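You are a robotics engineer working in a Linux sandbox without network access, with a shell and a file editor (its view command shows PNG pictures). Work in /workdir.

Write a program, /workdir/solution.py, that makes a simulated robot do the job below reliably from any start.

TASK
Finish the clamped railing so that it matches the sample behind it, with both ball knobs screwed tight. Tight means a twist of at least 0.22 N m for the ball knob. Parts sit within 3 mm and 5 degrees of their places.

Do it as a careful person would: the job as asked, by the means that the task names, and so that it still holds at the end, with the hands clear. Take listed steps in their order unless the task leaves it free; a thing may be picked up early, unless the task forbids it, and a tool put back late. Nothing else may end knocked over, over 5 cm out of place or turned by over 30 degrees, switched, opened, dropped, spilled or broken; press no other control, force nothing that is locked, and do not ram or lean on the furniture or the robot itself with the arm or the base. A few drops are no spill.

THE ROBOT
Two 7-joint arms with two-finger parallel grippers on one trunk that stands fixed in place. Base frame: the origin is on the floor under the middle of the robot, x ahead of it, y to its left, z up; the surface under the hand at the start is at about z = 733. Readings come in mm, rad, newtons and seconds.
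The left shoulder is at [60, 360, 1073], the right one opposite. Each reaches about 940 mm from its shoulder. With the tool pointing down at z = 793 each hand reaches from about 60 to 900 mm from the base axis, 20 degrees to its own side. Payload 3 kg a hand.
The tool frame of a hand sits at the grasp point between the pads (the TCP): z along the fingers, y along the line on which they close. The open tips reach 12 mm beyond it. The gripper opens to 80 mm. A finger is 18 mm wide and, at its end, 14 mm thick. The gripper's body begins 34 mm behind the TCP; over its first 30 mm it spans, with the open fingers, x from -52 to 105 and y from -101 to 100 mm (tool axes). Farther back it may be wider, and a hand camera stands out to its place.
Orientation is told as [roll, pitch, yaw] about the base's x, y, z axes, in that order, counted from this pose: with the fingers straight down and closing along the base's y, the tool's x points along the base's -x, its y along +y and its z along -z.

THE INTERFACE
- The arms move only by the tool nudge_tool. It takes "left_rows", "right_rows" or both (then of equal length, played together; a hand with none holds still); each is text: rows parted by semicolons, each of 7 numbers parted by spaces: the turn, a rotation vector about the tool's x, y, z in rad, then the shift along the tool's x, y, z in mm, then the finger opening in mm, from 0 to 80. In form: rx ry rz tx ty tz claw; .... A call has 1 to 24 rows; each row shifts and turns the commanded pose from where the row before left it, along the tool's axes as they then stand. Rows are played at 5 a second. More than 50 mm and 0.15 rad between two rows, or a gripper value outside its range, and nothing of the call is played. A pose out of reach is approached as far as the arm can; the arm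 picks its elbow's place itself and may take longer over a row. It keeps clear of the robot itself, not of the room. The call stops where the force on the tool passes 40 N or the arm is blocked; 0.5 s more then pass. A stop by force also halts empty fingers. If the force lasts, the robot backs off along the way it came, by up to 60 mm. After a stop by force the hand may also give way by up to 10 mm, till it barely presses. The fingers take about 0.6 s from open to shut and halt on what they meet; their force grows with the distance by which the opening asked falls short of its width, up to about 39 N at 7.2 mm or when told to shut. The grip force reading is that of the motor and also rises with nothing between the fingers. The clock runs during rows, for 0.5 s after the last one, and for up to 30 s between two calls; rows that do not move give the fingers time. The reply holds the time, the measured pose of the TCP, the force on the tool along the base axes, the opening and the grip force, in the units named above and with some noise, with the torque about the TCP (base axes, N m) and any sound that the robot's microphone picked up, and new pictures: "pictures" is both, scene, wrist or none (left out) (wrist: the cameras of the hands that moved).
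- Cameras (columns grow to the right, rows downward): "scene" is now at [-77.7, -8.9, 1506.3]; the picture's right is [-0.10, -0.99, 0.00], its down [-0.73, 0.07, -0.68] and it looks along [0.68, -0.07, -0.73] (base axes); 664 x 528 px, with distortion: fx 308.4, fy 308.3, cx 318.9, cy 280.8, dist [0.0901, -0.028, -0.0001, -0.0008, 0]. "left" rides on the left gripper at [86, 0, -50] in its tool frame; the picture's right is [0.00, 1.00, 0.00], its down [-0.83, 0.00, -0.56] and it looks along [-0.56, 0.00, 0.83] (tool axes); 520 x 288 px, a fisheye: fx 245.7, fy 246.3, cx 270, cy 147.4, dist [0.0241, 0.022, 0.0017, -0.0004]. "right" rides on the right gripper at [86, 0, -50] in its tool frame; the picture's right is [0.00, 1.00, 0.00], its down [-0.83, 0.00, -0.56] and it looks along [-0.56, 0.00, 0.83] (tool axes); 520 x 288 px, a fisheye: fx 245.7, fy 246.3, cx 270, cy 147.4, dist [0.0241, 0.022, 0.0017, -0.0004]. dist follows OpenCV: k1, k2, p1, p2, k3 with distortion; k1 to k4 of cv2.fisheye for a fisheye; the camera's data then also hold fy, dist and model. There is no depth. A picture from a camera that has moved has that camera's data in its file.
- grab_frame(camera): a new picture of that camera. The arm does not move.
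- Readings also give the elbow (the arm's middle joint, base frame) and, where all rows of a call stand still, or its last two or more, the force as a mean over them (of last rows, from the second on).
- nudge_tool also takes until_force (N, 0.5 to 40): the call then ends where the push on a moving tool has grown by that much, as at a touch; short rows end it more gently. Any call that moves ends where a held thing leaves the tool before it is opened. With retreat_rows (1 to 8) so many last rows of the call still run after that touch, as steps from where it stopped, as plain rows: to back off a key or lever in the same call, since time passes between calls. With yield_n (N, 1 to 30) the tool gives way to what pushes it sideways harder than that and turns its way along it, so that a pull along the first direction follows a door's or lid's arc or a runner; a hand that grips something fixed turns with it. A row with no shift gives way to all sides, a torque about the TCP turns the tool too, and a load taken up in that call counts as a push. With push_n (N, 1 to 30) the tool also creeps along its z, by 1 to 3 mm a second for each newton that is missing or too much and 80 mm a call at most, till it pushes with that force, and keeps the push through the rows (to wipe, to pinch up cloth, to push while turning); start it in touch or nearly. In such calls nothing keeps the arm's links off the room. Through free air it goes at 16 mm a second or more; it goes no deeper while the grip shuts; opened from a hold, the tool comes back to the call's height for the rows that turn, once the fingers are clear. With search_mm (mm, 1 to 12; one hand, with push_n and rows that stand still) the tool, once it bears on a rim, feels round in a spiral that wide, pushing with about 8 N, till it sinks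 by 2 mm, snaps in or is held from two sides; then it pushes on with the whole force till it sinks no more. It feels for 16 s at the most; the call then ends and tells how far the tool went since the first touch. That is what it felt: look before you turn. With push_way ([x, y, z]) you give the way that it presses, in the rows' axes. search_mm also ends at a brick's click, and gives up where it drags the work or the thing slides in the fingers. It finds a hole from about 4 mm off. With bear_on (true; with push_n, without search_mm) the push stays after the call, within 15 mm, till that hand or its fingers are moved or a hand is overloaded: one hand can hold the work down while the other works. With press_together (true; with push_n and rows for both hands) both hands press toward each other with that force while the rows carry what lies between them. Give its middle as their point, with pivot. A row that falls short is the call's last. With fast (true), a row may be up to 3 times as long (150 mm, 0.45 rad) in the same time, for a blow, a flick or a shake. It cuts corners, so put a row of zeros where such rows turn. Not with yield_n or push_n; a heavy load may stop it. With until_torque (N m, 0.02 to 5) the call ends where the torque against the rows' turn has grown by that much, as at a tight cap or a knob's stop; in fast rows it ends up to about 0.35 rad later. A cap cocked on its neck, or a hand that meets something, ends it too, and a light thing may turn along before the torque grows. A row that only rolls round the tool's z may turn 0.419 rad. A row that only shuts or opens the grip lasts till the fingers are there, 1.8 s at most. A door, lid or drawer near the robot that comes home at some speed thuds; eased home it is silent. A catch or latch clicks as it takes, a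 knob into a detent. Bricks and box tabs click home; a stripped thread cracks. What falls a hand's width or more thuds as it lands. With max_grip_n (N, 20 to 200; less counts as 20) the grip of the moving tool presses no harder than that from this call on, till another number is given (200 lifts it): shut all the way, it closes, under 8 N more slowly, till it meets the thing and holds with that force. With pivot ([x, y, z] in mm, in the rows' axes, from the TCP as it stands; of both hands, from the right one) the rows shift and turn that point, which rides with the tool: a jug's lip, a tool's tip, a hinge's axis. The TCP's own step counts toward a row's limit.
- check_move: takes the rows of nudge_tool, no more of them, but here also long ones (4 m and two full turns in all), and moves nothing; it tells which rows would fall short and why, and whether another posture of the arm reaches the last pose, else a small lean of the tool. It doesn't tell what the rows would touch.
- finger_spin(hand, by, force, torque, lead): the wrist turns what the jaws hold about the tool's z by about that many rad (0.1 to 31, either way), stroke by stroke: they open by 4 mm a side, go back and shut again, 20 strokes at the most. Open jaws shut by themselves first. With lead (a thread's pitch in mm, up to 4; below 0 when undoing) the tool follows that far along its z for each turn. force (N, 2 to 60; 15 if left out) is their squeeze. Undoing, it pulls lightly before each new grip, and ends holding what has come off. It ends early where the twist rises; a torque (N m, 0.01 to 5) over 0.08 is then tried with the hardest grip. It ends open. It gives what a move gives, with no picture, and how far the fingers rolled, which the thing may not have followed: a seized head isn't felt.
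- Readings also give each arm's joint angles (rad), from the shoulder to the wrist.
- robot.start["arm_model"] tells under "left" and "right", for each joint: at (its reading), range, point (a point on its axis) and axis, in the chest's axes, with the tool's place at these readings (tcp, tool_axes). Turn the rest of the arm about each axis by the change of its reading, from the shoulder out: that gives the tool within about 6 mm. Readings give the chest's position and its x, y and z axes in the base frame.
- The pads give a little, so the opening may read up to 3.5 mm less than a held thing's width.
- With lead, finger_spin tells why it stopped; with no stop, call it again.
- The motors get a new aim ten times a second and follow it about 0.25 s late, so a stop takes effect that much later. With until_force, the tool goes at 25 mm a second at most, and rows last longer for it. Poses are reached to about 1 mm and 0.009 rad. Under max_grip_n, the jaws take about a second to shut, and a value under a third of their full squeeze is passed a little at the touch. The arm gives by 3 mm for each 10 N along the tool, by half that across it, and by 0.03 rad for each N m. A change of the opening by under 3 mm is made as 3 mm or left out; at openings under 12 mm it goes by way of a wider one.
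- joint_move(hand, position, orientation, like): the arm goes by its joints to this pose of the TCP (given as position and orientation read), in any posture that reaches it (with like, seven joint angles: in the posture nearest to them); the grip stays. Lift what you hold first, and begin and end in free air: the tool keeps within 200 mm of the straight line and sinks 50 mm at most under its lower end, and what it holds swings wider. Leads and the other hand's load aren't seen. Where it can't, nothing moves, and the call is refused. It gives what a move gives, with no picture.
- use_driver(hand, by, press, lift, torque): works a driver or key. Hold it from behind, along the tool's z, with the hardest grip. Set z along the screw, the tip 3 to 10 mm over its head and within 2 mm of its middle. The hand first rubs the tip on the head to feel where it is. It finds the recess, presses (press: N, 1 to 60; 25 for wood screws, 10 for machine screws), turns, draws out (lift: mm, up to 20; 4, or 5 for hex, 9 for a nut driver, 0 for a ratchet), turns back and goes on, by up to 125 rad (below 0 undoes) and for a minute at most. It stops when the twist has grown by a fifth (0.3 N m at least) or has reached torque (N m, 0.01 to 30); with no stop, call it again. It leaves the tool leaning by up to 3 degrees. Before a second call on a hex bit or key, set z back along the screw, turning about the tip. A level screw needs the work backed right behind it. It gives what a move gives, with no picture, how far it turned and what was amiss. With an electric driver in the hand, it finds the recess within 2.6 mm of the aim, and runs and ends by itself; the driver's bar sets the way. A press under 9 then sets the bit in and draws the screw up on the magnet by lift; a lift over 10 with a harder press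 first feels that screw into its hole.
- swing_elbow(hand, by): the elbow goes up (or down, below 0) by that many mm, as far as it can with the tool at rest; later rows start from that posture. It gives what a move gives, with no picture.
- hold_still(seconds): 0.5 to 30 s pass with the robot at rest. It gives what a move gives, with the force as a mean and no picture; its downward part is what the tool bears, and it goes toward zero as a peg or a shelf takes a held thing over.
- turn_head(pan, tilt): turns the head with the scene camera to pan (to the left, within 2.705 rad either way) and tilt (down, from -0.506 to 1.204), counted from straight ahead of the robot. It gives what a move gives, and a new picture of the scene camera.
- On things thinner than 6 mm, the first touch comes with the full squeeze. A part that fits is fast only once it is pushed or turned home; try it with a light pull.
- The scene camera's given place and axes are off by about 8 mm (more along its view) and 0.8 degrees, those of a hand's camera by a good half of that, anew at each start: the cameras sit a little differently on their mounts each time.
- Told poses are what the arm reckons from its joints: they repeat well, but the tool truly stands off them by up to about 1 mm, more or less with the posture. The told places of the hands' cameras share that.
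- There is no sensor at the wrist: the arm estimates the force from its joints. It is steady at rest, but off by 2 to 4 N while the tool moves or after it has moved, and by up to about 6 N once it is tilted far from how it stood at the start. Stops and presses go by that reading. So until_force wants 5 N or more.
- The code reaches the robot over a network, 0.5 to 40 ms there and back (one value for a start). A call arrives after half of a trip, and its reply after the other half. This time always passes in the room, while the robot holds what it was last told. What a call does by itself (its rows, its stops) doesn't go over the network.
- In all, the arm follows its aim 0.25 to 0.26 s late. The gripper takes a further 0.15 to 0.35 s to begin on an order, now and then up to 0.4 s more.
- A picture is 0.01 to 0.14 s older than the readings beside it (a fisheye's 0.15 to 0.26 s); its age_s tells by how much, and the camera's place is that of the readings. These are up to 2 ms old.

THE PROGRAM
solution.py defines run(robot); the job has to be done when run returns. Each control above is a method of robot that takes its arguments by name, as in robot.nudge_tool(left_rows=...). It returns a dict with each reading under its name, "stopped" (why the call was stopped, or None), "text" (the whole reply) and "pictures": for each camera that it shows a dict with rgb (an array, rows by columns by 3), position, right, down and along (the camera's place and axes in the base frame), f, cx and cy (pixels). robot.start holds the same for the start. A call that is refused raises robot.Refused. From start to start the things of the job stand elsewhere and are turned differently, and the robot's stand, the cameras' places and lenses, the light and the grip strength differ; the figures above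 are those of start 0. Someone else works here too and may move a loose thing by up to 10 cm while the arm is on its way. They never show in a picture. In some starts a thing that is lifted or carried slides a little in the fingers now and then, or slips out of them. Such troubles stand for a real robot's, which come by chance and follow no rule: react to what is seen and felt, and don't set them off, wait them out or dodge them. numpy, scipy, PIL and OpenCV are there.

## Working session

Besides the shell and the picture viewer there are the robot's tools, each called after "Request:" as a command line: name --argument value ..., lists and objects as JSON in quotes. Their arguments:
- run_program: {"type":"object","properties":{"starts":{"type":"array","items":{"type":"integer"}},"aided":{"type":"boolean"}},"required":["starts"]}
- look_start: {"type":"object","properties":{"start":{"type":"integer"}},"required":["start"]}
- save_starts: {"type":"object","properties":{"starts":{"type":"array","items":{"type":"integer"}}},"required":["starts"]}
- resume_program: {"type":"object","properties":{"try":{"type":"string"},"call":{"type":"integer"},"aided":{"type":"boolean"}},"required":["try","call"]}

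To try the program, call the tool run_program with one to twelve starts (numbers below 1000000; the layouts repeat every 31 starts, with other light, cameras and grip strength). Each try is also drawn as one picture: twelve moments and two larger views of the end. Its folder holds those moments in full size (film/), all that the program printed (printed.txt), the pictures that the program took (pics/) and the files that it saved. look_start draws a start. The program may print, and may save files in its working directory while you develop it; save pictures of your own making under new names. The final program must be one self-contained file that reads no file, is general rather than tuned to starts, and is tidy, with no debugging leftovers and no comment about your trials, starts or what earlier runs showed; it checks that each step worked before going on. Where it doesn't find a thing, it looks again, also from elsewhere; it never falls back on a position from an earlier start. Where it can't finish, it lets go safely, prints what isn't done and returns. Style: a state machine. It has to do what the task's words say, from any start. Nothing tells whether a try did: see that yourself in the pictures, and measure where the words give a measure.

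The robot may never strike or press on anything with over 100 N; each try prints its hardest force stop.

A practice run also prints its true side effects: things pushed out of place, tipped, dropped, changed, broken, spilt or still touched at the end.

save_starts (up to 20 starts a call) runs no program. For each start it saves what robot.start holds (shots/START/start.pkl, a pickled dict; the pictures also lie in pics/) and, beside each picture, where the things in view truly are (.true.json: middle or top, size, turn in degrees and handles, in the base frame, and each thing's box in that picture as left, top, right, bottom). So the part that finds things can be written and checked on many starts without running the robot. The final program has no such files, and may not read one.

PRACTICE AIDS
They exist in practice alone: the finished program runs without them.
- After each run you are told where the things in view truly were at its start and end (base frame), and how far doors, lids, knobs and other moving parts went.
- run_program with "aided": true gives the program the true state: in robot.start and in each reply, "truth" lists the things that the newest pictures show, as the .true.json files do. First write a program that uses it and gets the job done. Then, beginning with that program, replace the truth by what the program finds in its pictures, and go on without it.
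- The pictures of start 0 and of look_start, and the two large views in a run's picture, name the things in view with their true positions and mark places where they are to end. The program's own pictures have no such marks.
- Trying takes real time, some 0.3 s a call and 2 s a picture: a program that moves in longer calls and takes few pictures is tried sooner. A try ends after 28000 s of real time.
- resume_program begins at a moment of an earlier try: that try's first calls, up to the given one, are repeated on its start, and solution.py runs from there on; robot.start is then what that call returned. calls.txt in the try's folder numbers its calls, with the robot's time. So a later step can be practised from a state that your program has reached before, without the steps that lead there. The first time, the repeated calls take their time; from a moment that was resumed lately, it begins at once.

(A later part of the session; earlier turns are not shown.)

```bash
cd /workdir; wc -l dev/src/*; cat dev/src/01*; cat dev/src/02*
```

```text
    97 dev/src/01_base.py
   212 dev/src/02_shapes.py
   265 dev/src/03_view.py
   211 dev/src/04_find.py
   204 dev/src/05_arm.py
   311 dev/src/06_grips.py
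   194 dev/src/07_rig.py
   167 dev/src/08_scene.py
   113 dev/src/09_tactics.py
   385 dev/src/10_job.py
  2159 total
"""Finish a clamped railing so that it matches the sample behind it.

The robot finds the frame, calibrates its cameras on it, reads the order of the balusters from the
sample and finds the loose parts. Each part is then picked and taken to its place. A part that no
grip takes there directly is first laid down where one does. Lengths are mm, angles rad, and poses
4 x 4 matrices in the base frame.
"""
import functools
import heapq
import itertools
from dataclasses import dataclass, field, replace

import cv2
import numpy as np
from scipy.spatial import ConvexHull
from scipy.spatial.transform import Rotation

HANDS = ("left", "right")
TABLE = 733.0
UP = np.array([0.0, 0.0, 1.0])
TOOL_DOWN = np.diag([-1.0, 1.0, -1.0])


class Setback(Exception):
    """A step did not work; the job goes on from a new look at the table."""


def other_hand(hand):
    return HANDS[hand == "left"]


# ---------------------------------------------------------------- geometry

def unit(v):
    return v / (np.linalg.norm(v, axis=-1, keepdims=True) + 1e-12)


def turn(vector):
    vector = np.asarray(vector, float)
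    return Rotation.from_rotvec(vector.reshape(-1, 3)).as_matrix().reshape(vector.shape + (3,))


def turn_vector(matrix):
    return Rotation.from_matrix(matrix.reshape(-1, 3, 3)).as_rotvec().reshape(matrix.shape[:-1])


def yawed(angle):
    return turn(np.multiply.outer(angle, UP))


def wrapped(angle):
    return (angle + np.pi) % (2 * np.pi) - np.pi


def angle_between(a, b):
    return np.arctan2(np.linalg.norm(np.cross(a, b), axis=-1), np.sum(a * b, axis=-1))


def shortest_turn(a, b):
    """The rotation vector that takes direction a to direction b."""
    return unit(np.cross(a, b)) * angle_between(a, b)[..., None]


def pose(position=(0, 0, 0), rotation=np.eye(3)):
    position = np.asarray(position, float)
    out = np.zeros(np.broadcast_shapes(position.shape[:-1], rotation.shape[:-2]) + (4, 4))
    out[..., :3, :3], out[..., :3, 3], out[..., 3, 3] = rotation, position, 1
    return out


def place(poses):
    return poses[..., :3, 3]


def axes(poses):
    return poses[..., :3, :3]


def inverse(poses):
    return np.linalg.inv(poses)


def shifted(poses, offset):
    return pose(place(poses) + offset, axes(poses))


def carried(poses, points):
    """Points given in the axes of one or many poses, in the outer frame."""
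    return points @ np.swapaxes(axes(poses), -1, -2) + place(poses)[..., None, :]


def grid(*ranges):
    return np.stack(np.meshgrid(*ranges, indexing="ij"), -1).reshape(-1, len(ranges)).astype(float)


def ramp(value, low, high):
    return np.clip((value - low) / (high - low), 0, 1)
# ---------------------------------------------------------------- shapes of the things

class Piece:
    """A convex solid of one colour, with points along its edges and the two faces that meet there."""

    def __init__(self, corners, colour, spacing):
        self.corners, self.colour = corners, colour
        self.low, self.high = corners.min(0), corners.max(0)
        hull = ConvexHull(corners)
        self.planes = np.unique(hull.equations.round(5), axis=0)
        rows = []
        for face, (normal, others) in enumerate(zip(hull.equations[:, :3], hull.neighbors)):
            for side, other in enumerate(others):
                if other > face and normal @ hull.equations[other, :3] < 0.9999:
                    a, b = corners[np.delete(hull.simplices[face], side)]
                    count = max(1, round(np.linalg.norm(b - a) / spacing))
                    for share in (np.arange(count) + 0.5) / count:
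                        rows.append([a + share * (b - a), unit(b - a), normal, hull.equations[other, :3]])
        self.edges = np.array(rows)


def block(low, high, colour, spacing=6.0):
    return Piece(grid(*zip(low, high)), colour, spacing)


def turned(profile, colour, x=0.0, z=0.0):
    """A solid of revolution about the z axis from (height, radius) pairs."""
    ring = np.linspace(0, 2 * np.pi, 20, endpoint=False)
    corners = [[x + 1.006 * r * np.cos(a), 1.006 * r * np.sin(a), z + s] for s, r in profile for a in ring]
    return Piece(np.array(corners), colour, 3.5)


def mirrored(profile):
    return [(-s, r) for s, r in profile]


class Shape:
    """A union of convex pieces; holes are (x, y, z, radius) in faces that look along z."""

    def __init__(self, name, pieces, holes=(), round_=False):
        self.name, self.pieces, self.round = name, pieces, round_
        self.holes = np.array(holes, float).reshape(-1, 4)
        self.edges = np.concatenate([p.edges for p in pieces])
        self.edge_colours = np.concatenate([[p.colour] * len(p.edges) for p in pieces])
        points = np.concatenate([p.corners for p in pieces] + [self.edges[:, 0]])
        self.skin = points[np.unique(np.round(points / 5), axis=0, return_index=True)[1]]
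        self.cloud = points[np.unique(np.round(points / 12), axis=0, return_index=True)[1]]
        self.middles = pose([(p.low + p.high) / 2 for p in pieces])
        self.halves = np.array([(p.high - p.low) / 2 for p in pieces])
        self.colours = np.array([p.colour for p in pieces])


TENON = [(75, 7), (86, 7), (89, 4.5)]


def baluster(name, colour, both_ends, between):
    ends = [turned(TENON, "pale"), turned(mirrored(TENON), "pale")]
    runs = both_ends + [mirrored(run) for run in both_ends] + between
    return Shape(name, ends + [turned(run, colour) for run in runs], round_=True)


VASE = baluster("brown baluster", "brown", [[(61, 8.3), (68.5, 12.8), (75, 12.9)]], [
    [(-61, 8.3), (-50, 13.1), (-40, 15.5), (-31, 16.7), (-15, 14.8), (0, 12.2), (15, 9.7)],
    [(15, 9.7), (27, 7.9)], [(27, 7.9), (47, 7.1)], [(47, 7.1), (55, 11.5), (61, 8.3)]])
BOBBIN = baluster("teal baluster", "teal", [[(16, 9), (22, 13.1), (28, 7.9)], [(28, 7.9), (55, 7.9)], [(55, 7.9), (67, 13), (75, 13)]],
                  [[(-16, 9), (-8, 13.8), (8, 13.8), (16, 9)]])
BALL = [(0.5 + 19.6 * np.sin(a), 19.6 * np.cos(a)) for a in np.radians(np.arange(-63, 82, 18))] + [(20, 0.5)]
KNOB = Shape("ball knob", [turned(BALL, "brown"), turned([(-28, 15.9), (-24, 15.9), (-17, 9.5)], "brown")], round_=True)
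KNOB_BASE = 28.0

POST_X, SLOT_X = 178.0, 56.0 * np.arange(-2, 3)
FRAME_FOOT, POST_TOP, STUD_TOP = 36.0, 150.0, 188.0
RAIL = Shape("top rail", [block((-200, -23, -13), (200, 23, 13), "brown")],
             holes=[(x, 0, 13, 8.5) for x in (-POST_X, POST_X)])


def frame_pieces():
    """Bottom rail and posts, with the origin in the mouth of the middle hole and x along the rail."""
    return [block((-200, -25, -FRAME_FOOT), (200, 25, 0), "brown")] + [
        block((x - 17, -17, 0), (x + 17, 17, POST_TOP), "brown") for x in (-POST_X, POST_X)]


FRAME = Shape("frame", frame_pieces() + [piece for x in (-POST_X, POST_X) for piece in (
    turned([(POST_TOP, 8), (171, 8), (174, 5.5)], "pale", x),
    turned([(174, 4), (STUD_TOP, 4)], "steel", x),
    block((x + np.sign(x) * 22 - 4, -28, -FRAME_FOOT), (x + np.sign(x) * 22 + 4, 28, -2), "steel"),
    block((x + np.sign(x) * 34 - 22, -32, -FRAME_FOOT), (x + np.sign(x) * 34 + 22, 32, 4 - FRAME_FOOT), "steel"))],
    holes=[(x, 0, 0, 7.2) for x in SLOT_X])
SAMPLE_FOOT = 94.0
SAMPLE = Shape("sample", frame_pieces() + [
    block((-200, -23, POST_TOP), (200, 23, 176), "brown"),
    block((-210, -50, -SAMPLE_FOOT), (210, 50, -FRAME_FOOT), "pale"),
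    block((-130, -17, 0), (130, 17, POST_TOP), "other")]
    + [turned(BALL, "brown", x, 176 + KNOB_BASE) for x in (-POST_X, POST_X)])
LONG_RACK = Shape("rack", [block((-100, -20, -10), (100, 20, 10), "pale")])
SHORT_RACK = Shape("rack", [block((-65, -20, -10), (65, 20, 10), "pale")])


@dataclass(eq=False)
class Thing:
    shape: Shape
    pose: np.ndarray
    laid: bool = False
    troubles: int = 0


LYING = {VASE: (16.0, -0.04), BOBBIN: (14.0, 0.0), KNOB: (20.0, 0.19)}
STANDING = {BOBBIN: 95.0, KNOB: KNOB_BASE, RAIL: 13.0, LONG_RACK: 10.0, SHORT_RACK: 10.0}


def resting(shape, x, y, yaw, lying):
    """Poses of a thing at rest on the table."""
    height, rise = LYING[shape] if lying else (STANDING[shape], 1.0)
    return pose(np.stack(np.broadcast_arrays(x, y, TABLE + height), -1), yawed(yaw) @ turn([0, -np.arccos(rise), 0]))


@dataclass(eq=False)
class Seat:
    """A part's place in the frame's axes, how high over it the part first touches, and when its turn comes."""
    shape: Shape
    local: np.ndarray
    entry: float
    stage: int
    part: Thing = None
    tight: bool = False


def railing_seats(pattern):
    """The seats for a pattern of (shape, foot down), in the order of work: vases first, from the posts inward."""
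    slots = sorted(zip(SLOT_X, pattern), key=lambda slot: (slot[1][0] is not VASE, -abs(slot[0])))
    return ([Seat(shape, pose([x, 0, 75], turn([0 if foot_down else np.pi, 0, 0])), 14, 0) for x, (shape, foot_down) in slots]
            + [Seat(RAIL, pose([0, 0, POST_TOP + 13]), STUD_TOP - POST_TOP, 1)]
            + [Seat(KNOB, pose([x, 0, POST_TOP + 26 + KNOB_BASE]), 12, 2) for x in (-POST_X, POST_X)])


def aligning(shape, at, goal):
    """The least rigid motion that brings a part to a pose; a round part may end spun about its axis."""
    spin = shortest_turn(at[:3, 2], goal[:3, 2]) if shape.round else turn_vector(axes(goal) @ axes(at).T)
    return pose(place(goal), turn(spin)) @ pose(-place(at))


def apart(shape, at, goal):
    """The farthest that any point of a part is from where it would be at another pose."""
    points = carried(at, shape.cloud)
    return np.linalg.norm(carried(aligning(shape, at, goal), points) - points, axis=1).max()


def solids(things, colour=None):
    """The boxes round the pieces of some things, or round those of one colour, as poses and half sizes."""
    chosen = [(t, (t.shape.colours == colour) | (colour is None)) for t in things]
    return (np.concatenate([t.pose @ t.shape.middles[own] for t, own in chosen] + [np.zeros((0, 4, 4))]),
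            np.concatenate([t.shape.halves[own] for t, own in chosen] + [np.zeros((0, 3))]))


def joined(*boxes):
    return tuple(np.concatenate(part) for part in zip(*boxes))


def hidden(eyes, points, boxes, margin=1.0):
    """Which lines of sight from the eyes to the points pass through one of the boxes."""
    eyes, points = np.broadcast_arrays(eyes, points)
    back, half = inverse(boxes[0]), boxes[1][:, None] + margin
    start = carried(back, eyes.reshape(-1, 3))
    way = carried(back, points.reshape(-1, 3)) - start
    way[np.abs(way) < 1e-9] = 1e-9
    a, b = (-half - start) / way, (half - start) / way
    enter, leave = np.minimum(a, b).max(-1), np.maximum(a, b).min(-1)
    return ((enter < leave) & (enter < 1) & (leave > 0)).any(0).reshape(points.shape[:-1])


def backed(eyes, points, boxes, margin=1.0):
    """Which lines of sight go on from the points to one of the boxes."""
    return hidden(points, points + 800 * unit(points - eyes), boxes, margin)


# ---------------------------------------------------------------- shape of a hand, in tool axes

HAND_CAMERA = pose([86, 0, -51], np.array([[0, 1, 0], [-0.827, 0, -0.562], [-0.562, 0, 0.827]]).T)
HAND_BODY = np.array([[(-32, -102, -100), (32, 102, -34)], [(-52, -16, -85), (-26, 16, -48)],
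                      [(32, -14, -85), (106, 14, -34)], [(-48, -55, -165), (48, 55, -100)]], float)


def box_skin(low, high, spacing):
    points = grid(*[np.linspace(a, b, int(np.ceil((b - a) / spacing)) + 1) for a, b in zip(low, high)])
    return points[(np.isclose(points, low) | np.isclose(points, high))[:, :2].any(1) | np.isclose(points[:, 2], high[2])]


def tapered(points):
    """The housing narrows toward the fingers and toward its ends."""
    x, y, z = points.T
    return np.stack([x * (0.67 + ramp(-z, 34, 100) * (0.33 - 0.2 * (y / 102) ** 2)), y * (0.95 + 0.05 * ramp(-z, 34, 50)), z], 1)


BODY_CLOUD = np.concatenate([tapered(box_skin(*HAND_BODY[0], 13))]
                            + [box_skin(low, high, step) for (low, high), step in zip(HAND_BODY[1:], (16, 15, 25))])


def finger_cloud(opening):
    rings = [(12, 9, 14), (2, 9, 14), (-8, 9.5, 16), (-20, 10, 21), (-34, 10.5, 26)]
    return np.array([[x * width, side * (opening / 2 + y * thick), z] for z, width, thick in rings
                     for x in (-1, 0, 1) for y in (0, 0.5, 1) for side in (-1, 1)])


def hand_cloud(opening):
    return np.concatenate([finger_cloud(opening), BODY_CLOUD])


def hand_boxes(tool, opening):
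    """What a hand hides from a camera: the fingers and the body."""
    middles = [(0, side * (opening / 2 + y), z) for side in (-1, 1) for y, z in ((7, 0), (14, -23))] + [(0, 0, -67)]
    halves = [(10, 8, 13), (11, 15, 11)] * 2 + [(32, 102, 33)]
    return tool @ pose(middles), np.array(halves, float)
```

```bash
cd /workdir; cat dev/src/10*
```

```text
# ---------------------------------------------------------------- the job, as a state machine

class Job:
    """Each state does a step, checks it and returns the next state; a Setback leads to recover."""
    MOST_SETBACKS, MOST_STEPS, MOST_VAIN_SURVEYS = 30, 70, 3
    HOVER, PRESS_DEPTH = 12.0, 2.5
    PECKS = np.array([(0, 0), (0, 0), (3.5, 0), (-3.5, 0), (0, 3.5), (0, -3.5)])
    TIGHT_TWIST, THREAD_PITCH = 0.35, 1.25

    def __init__(self, robot):
        self.rig = Rig(robot)
        self.scene, self.planner = Scene(self.rig), Planner(self.rig.arms)
        self.tactics = Tactics(self.scene, self.planner)
        self.step = self.held = self.helper = None
        self.setbacks = self.steps_taken = self.vain_surveys = 0

    # ------------------------------------------------------------ looking

    def study(self):
        """Finds the frame, calibrates the cameras on it, reads the sample and finds the parts."""
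        self.scene.park()
        self.scene.locate()
        views = self.scene.table_views(close_ups=True)
        self.scene.calibrate(views)
        self.scene.read_pattern(views)
        self.scene.take_stock(views)
        return self.survey if self.scene.missing() else self.choose

    def survey(self):
        """Looks over the table again, and from other distances as long as a part is missing."""
        self.scene.park()
        views = []
        for distance in (330, 240, 440):
            views += self.scene.table_views(distance=distance)
            self.scene.take_stock(views)
            if not self.scene.missing():
                break
        return self.choose

    def choose(self):
        scene, rig = self.scene, self.rig
        scene.park()
        self.step = self.helper = None
        self.steps_taken += 1
        if self.steps_taken > self.MOST_STEPS:
            return self.give_up
        view = rig.look("scene")
        if not self.vain_surveys and any(scene.gone(thing, [view]) for thing in scene.loose + scene.fitted()):
            self.vain_surveys += 1
            return self.survey
        for seat in scene.seats:
            if seat.shape is KNOB and seat.part and not seat.tight:
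                return self.return_to_knob
        if not scene.open_seats():
            return self.finish
        terrain = scene.terrain()
        for step in self.tactics.steps():
            if self.feasible(step, terrain):
                self.step, self.vain_surveys = step, 0
                return self.pick if step.stroke is None else self.shove
        self.vain_surveys += 1
        return self.survey if self.vain_surveys <= self.MOST_VAIN_SURVEYS else self.give_up

    def feasible(self, step, terrain):
        stops = approach_stops(step.hold.tool)
        if step.stroke is not None:
            stops += [*shifted(step.hold.tool, step.stroke), shifted(step.hold.tool, step.stroke[-1] + 93 * UP)]
        return self.rig.reaches(step.hold.hand, stops, terrain, opening=step.hold.opening)

    # ------------------------------------------------------------ taking hold

    def home_in(self):
        """Brings the hand to just over its hold, correcting it by two pictures; gives the hold's tool pose."""
        scene, rig, part, hold = self.scene, self.rig, self.step.part, self.step.hold
        hand, tool, planned = hold.hand, hold.tool, part.pose
        if not rig.travel(hand, approach_stops(tool)[0], scene.terrain(), opening=hold.opening):
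            raise Setback(f"there is no way to the {part.shape.name}")
        views = []
        for options in ({"until_force": 15}, {}):
            views.append(rig.look(hand))
            near_by = [other for other in scene.loose if np.linalg.norm(place(other.pose) - place(tool)) < 250]
            if not scene.refit(part, views) or any(scene.gone(other, views[-1:]) for other in near_by):
                raise Setback(f"the {part.shape.name}, or a thing beside it, is no longer where it was")
            if apart(part.shape, part.pose, planned) > 8:
                return None
            tool = aligning(part.shape, planned, part.pose) @ hold.tool
            if rig.glide(hand, approach_stops(tool)[1], **options):
                raise Setback(f"the hand met something over the {part.shape.name}")
        return tool

    def pick(self):
        rig, part, hold = self.rig, self.step.part, self.step.hold
        hand, tool = hold.hand, self.home_in()
        if tool is None:
            return self.choose
        self.planner.failed.append(tool)
        if rig.glide(hand, tool, until_force=10) and rig.miss(hand, tool) > 4:
            raise Setback(f"the fingers met something beside the {part.shape.name}")
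        rig.grip(hand, *np.arange(hold.opening, hold.grip.width, -5), 0)
        if not rig.holding(hand):
            raise Setback(f"the fingers shut beside the {part.shape.name}")
        self.scene.loose.remove(part)
        self.held = inverse(hold.tool) @ hold.part_pose
        high, near, _ = approach_stops(rig.aims[hand])
        stopped = rig.glide(hand, near, until_force=20) or rig.glide(hand, high)
        if stopped:
            raise Setback(f"the {part.shape.name} did not come up: {stopped}")
        self.measure([rig.look(hand)])
        self.planner.failed.pop()
        return self.carry

    def shove(self):
        """Presses on a baluster with shut fingertips and moves them: it slides lengthwise and rolls crosswise."""
        scene, rig, step, part = self.scene, self.rig, self.step, self.step.part
        hand, tool = step.hold.hand, self.home_in()
        if tool is None:
            return self.choose
        self.planner.failed.append(tool)
        rig.glide(hand, shifted(tool, 5 * UP), until_force=15)
        if not rig.glide(hand, shifted(tool, -7 * UP), (1.5, 0.05), until_force=8) or rig.miss(hand, tool) > 5:
            raise Setback(f"the fingertips did not find the top of the {part.shape.name}")
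        start = shifted(rig.aims[hand], -self.PRESS_DEPTH * UP)
        course = rig.arms[hand].course(shifted(start, np.vstack([np.zeros(3), step.stroke])))
        rig.play(hand, [start, *rig.arms[hand].poses(steps_along(course, 4, 0.05))], until_force=20)
        share = np.linalg.norm((place(rig.aims[hand]) - place(start))[:2]) / np.linalg.norm(step.stroke[-1])
        rig.glide(hand, shifted(rig.aims[hand], 8 * UP), (2, 0.05))
        rig.glide(hand, shifted(rig.aims[hand], 85 * UP), until_force=20)
        before, views = part.pose, [rig.look(hand)]
        for lag in (0.9, 0.5, 0):
            part.pose = shifted(before, lag * share * step.shift)
            if scene.refit(part, views, (14, 8, 5, 3, 2), 0.2):
                if apart(part.shape, part.pose, before) > 3:
                    self.planner.failed.pop()
                return self.choose
        raise Setback(f"the {part.shape.name} did not follow the fingertips")

    def measure(self, views):
        """Finds how the held part lies in the hand, also after it has slid or swung; False if the views don't tell."""
        part, hand = self.step.part, self.step.hold.hand
        self.check_held()
        tool, others = views[0].told @ inverse(self.rig.mounts[hand]), self.scene.things()

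        def fitted(swing, slide):
            guess = tool @ pose(rotation=turn([0, swing, 0])) @ self.held @ pose(slide * np.eye(3)[2 * part.shape.round])
            prior = grip_prior(tool, guess, 1.5, 0.015 if part.shape is KNOB else 0.05)
            return fit_shape(part.shape, guess, views, others, prior, (8, 5, 3, 2))

        best = fitted(0, 0)
        for slide, swing in itertools.product((0, -10, 10), (0, -0.2, 0.2, -0.45, 0.45, -0.8, 0.8, -1.2, 1.2, -1.6, 1.6)):
            if best.support < 0.72 and (swing or slide):
                fit = fitted(swing, slide)
                best = fit if fit.support > max(0.6, best.support + 0.1) and fit.count > 1.2 * best.count else best
        if best.support > 0.55:
            self.held = inverse(tool) @ best.pose
        part.pose = tool @ self.held
        return best.support > 0.55

    def check_held(self):
        if not self.rig.holding(self.step.hold.hand):
            raise Setback(f"the {self.step.part.shape.name} has left the fingers")

    # ------------------------------------------------------------ putting down

    def grip_in_use(self):
        width = self.rig.width(self.step.hold.hand) + 1
        return replace(self.step.hold.grip, tool=inverse(self.held), width=width, merit=0)

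    def carry(self):
        """Takes the part over its seat; if it has none or cannot get there, over a free spot of the table."""
        rig, step, terrain = self.rig, self.step, self.scene.terrain()
        hand, shape, grip = step.hold.hand, step.part.shape, self.grip_in_use()
        load = carried(self.held, shape.cloud)

        def goes_to(goal, lift, tries):
            for hold in self.planner.holds(shape, goal, terrain, [grip], [hand], tries):
                over = shifted(hold.tool, lift * UP)
                if rig.reaches(hand, [over, hold.tool], terrain, load):
                    step.hold = replace(hold, grip=step.hold.grip)
                    return rig.travel(hand, over, terrain, load)
            return False

        if step.seat and goes_to(self.scene.frame @ step.seat.local, step.seat.entry + self.HOVER, 12):
            return self.fit
        step.seat = None
        stations = self.planner.way_stations(step.part, [replace(step.hold, grip=grip)], self.tactics.next_fits(step.part),
                                             self.scene.frame, self.tactics.finished_terrain(step.part))
        for _, spot in stations:
            if goes_to(spot, 30, 2):
                return self.lay_down
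        raise Setback(f"there is no place for the {shape.name}")

    def straighten(self, goal, lift):
        """Moves the hand so that the part hangs lift mm over a pose; gives how far it was off."""
        rig, part, hand = self.rig, self.step.part, self.step.hold.hand
        over = shifted(goal, lift * UP)
        change, off = aligning(part.shape, part.pose, over), apart(part.shape, part.pose, over)
        aim = change @ rig.aims[hand]
        if not self.scene.terrain().room(carried(shifted(aim, -lift * UP), BODY_CLOUD)):
            raise Setback(f"the {part.shape.name} lies too far askew in the fingers")
        if off > 0.5 and rig.glide(hand, aim):
            raise Setback(f"the {part.shape.name} met something")
        part.pose = rig.tool(hand) @ self.held
        return off

    def lower(self, height, force):
        """Lowers the part till it bears; gives how far it then is over a height."""
        rig, part, hand = self.rig, self.step.part, self.step.hold.hand
        rig.glide(hand, shifted(rig.aims[hand], (height - 3 - part.pose[2, 3]) * UP), (5, 0.05), until_force=force)
        self.check_held()
        part.pose = rig.tool(hand) @ self.held
        return part.pose[2, 3] - height

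    def let_go(self):
        rig, hand = self.rig, self.step.hold.hand
        rig.grip(hand, rig.width(hand) + 4, max(self.step.hold.opening, rig.width(hand) + 7))
        self.held = None
        high, near, _ = approach_stops(rig.aims[hand])
        if rig.glide(hand, near, until_force=15) or rig.glide(hand, high):
            raise Setback("the hand caught on something as it left")

    def lay_down(self):
        scene, rig, part, hold = self.scene, self.rig, self.step.part, self.step.hold
        self.measure([rig.look(hold.hand)])
        self.straighten(hold.part_pose, 30)
        if self.lower(hold.part_pose[2, 3], 8) > 12:
            raise Setback(f"something is in the way under the {part.shape.name}")
        self.let_go()
        part.pose, part.laid = hold.part_pose, True
        scene.loose.append(part)
        if not scene.refit(part, [rig.look(hold.hand)]):
            raise Setback(f"the {part.shape.name} did not stay where it was laid")
        return self.choose

    # ------------------------------------------------------------ fitting

    def close_views(self):
        """Pictures of the part in work by the working hand and, where it finds a place to look from, the other."""
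        scene, rig, part, hand = self.scene, self.rig, self.step.part, self.step.hold.hand
        views, tool = [rig.look(hand)], rig.tool(hand)
        if self.helper:
            views.append(rig.look(self.helper))
        elif view := scene.side_view(other_hand(hand), part, hand_boxes(tool, 40), tool[:3, 1]):
            self.helper = other_hand(hand)
            views.append(view)
        return scene.anchor(views, None if part in scene.fitted() else part)

    def fit(self):
        """Lines the part up over its seat by sight and lowers it; tries again, and beside, if it stays high."""
        rig, part, seat, hand = self.rig, self.step.part, self.step.seat, self.step.hold.hand
        lift, across = seat.entry + self.HOVER, unit(rig.aims[hand][:3, 1] * [1, 1, 0])
        for peck in self.PECKS @ np.array([np.cross(across, UP), across]):
            goal = shifted(self.step.hold.part_pose, peck)
            for _ in range(3):
                part.pose = rig.tool(hand) @ self.held
                seen = self.measure(self.close_views())
                if self.straighten(goal, lift) < 5 or not seen:
                    break
            above = self.lower(goal[2, 3], 15 if part.shape is RAIL else 10)
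            if part.shape is KNOB and 8.5 < above < 15:
                rig.play(hand, [], push_n=10, search_mm=5)
                above += (rig.tool(hand) @ self.held)[2, 3] - part.pose[2, 3]
            if above < (9 if part.shape is KNOB else 3):
                return self.screw if part.shape is KNOB else self.release
            rig.glide(hand, shifted(rig.aims[hand], (lift - above) * UP), until_force=20)
        raise Setback(f"the {part.shape.name} does not go into its place")

    def confirm(self):
        """Checks by sight that the part sits in its seat."""
        part = self.step.part
        fit = fit_shape(part.shape, part.pose, self.close_views(), self.scene.things(part), near_prior(part.pose, 2, 0.02), (8, 5, 3, 2))
        if fit.support < 0.55 or apart(part.shape, fit.pose, part.pose) > 4:
            raise Setback(f"the {part.shape.name} does not sit in its place")

    def release(self):
        part, seat = self.step.part, self.step.seat
        self.let_go()
        seat.part, part.pose = part, self.scene.frame @ seat.local
        self.confirm()
        return self.choose

    def screw(self):
        """Turns the knob down its stud till the twist has twice reached the mark."""
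        rig, part, seat, hand = self.rig, self.step.part, self.step.seat, self.step.hold.hand
        seat.part, part.pose, self.held = part, self.scene.frame @ seat.local, None
        marks = 0
        for _ in range(10):
            reply = rig.call("finger_spin", hand=hand, by=14, force=15, torque=self.TIGHT_TWIST, lead=self.THREAD_PITCH)
            rig.settle_aim(hand, rig.tool(hand))
            rig.openings[hand] = rig.width(hand)
            marks = marks + 1 if "torque asked" in (reply["stopped"] or "") else 0
            if marks == 2:
                break
        self.let_go()
        self.confirm()
        if marks < 2:
            raise Setback("the ball knob does not come tight")
        seat.tight = True
        return self.choose

    def return_to_knob(self):
        """Takes a hand back to a knob that is on its stud but not known to be tight."""
        scene, rig = self.scene, self.rig
        seat = next(seat for seat in scene.seats if seat.shape is KNOB and seat.part and not seat.tight)
        for hold in self.planner.holds(KNOB, seat.part.pose, scene.terrain(seat.part), fitting_grips(seat)):
            if rig.reaches(hold.hand, approach_stops(hold.tool), scene.terrain()):
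                self.step = Step(seat.part, hold, seat)
                high, _, tool = approach_stops(hold.tool)
                rig.travel(hold.hand, high, scene.terrain(), opening=hold.opening)
                if rig.glide(hold.hand, tool, until_force=10):
                    raise Setback("the fingers met something beside the ball knob")
                return self.screw
        raise Setback("there is no way back to the ball knob")

    # ------------------------------------------------------------ ending

    def finish(self):
        print("The railing is finished and both ball knobs are tight.")
        return None

    def recover(self, setback):
        print(f"Setback: {setback}.")
        self.setbacks += 1
        if not self.scene.seats:
            return self.study if self.setbacks < 3 else self.give_up
        return self.back_off

    def back_off(self):
        """Puts down what the hand still holds, opens it and lifts it clear."""
        rig, step = self.rig, self.step
        if step:
            hand = step.hold.hand
            rig.grip(hand, rig.openings[hand])
            if self.held is not None and rig.holding(hand):
                step.part.troubles += 1
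                if step.part.troubles <= 3:
                    rig.glide(hand, shifted(rig.aims[hand], 40 * UP), until_force=20)
                    if self.helper:
                        rig.park(self.helper, self.scene.terrain())
                    step.seat = self.helper = None
                    self.measure([rig.look(hand)])
                    return self.carry if step.part.troubles == 1 else self.set_free
                rig.glide(hand, shifted(rig.aims[hand], -400 * UP), until_force=8)
            self.step = self.held = None
            rig.grip(hand, max(rig.width(hand) + 10, 30))
            high, near, _ = approach_stops(rig.aims[hand])
            rig.glide(hand, near, until_force=20) or rig.glide(hand, high, until_force=20)
        return self.survey if self.setbacks < self.MOST_SETBACKS else self.give_up

    def set_free(self):
        """Lowers a part that hangs badly onto a free spot of the table, as it hangs."""
        rig, part, hand, terrain = self.rig, self.step.part, self.step.hold.hand, self.scene.terrain()
        load, start = carried(self.held, part.shape.cloud), rig.aims[hand]
        lowest = carried(start, np.concatenate([load, hand_cloud(80)]))[:, 2].min()
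        spots, room = self.planner.free_spots(part.shape, part.shape in PRESSES, self.scene.frame, terrain)
        shifts = np.unique(place(spots[room == room.max(initial=0)]), axis=0) - place(start @ self.held)
        shifts[:, 2] = TABLE + 4 - lowest
        for shift in sorted(shifts, key=np.linalg.norm)[:40]:
            over, down = shifted(start, shift + 60 * UP), shifted(start, shift)
            if terrain.room(carried(down, np.concatenate([load, hand_cloud(80)]))) and rig.reaches(hand, [over, down], terrain, load):
                rig.travel(hand, over, terrain, load)
                rig.glide(hand, shifted(down, -7 * UP), (5, 0.05), until_force=8)
                self.let_go()
                return self.survey
        raise Setback(f"there is no free spot for the {part.shape.name}")

    def give_up(self):
        seats = self.scene.seats
        left = [f"a {seat.shape.name} is not in its place" for seat in seats if not seat.part]
        left += ["a ball knob is not tight" for seat in seats if seat.shape is KNOB and seat.part and not seat.tight]
        print("Not done: " + ("; ".join(left) if seats else "the frame and the sample were not made out") + ".")
        try:
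            self.scene.park()
        except Setback as setback:
            print(f"The hands are not both clear: {setback}.")
        return None


def run(robot):
    job = Job(robot)
    state = job.study
    while state:
        try:
            state = state()
        except Setback as setback:
            state = job.recover(setback)
```

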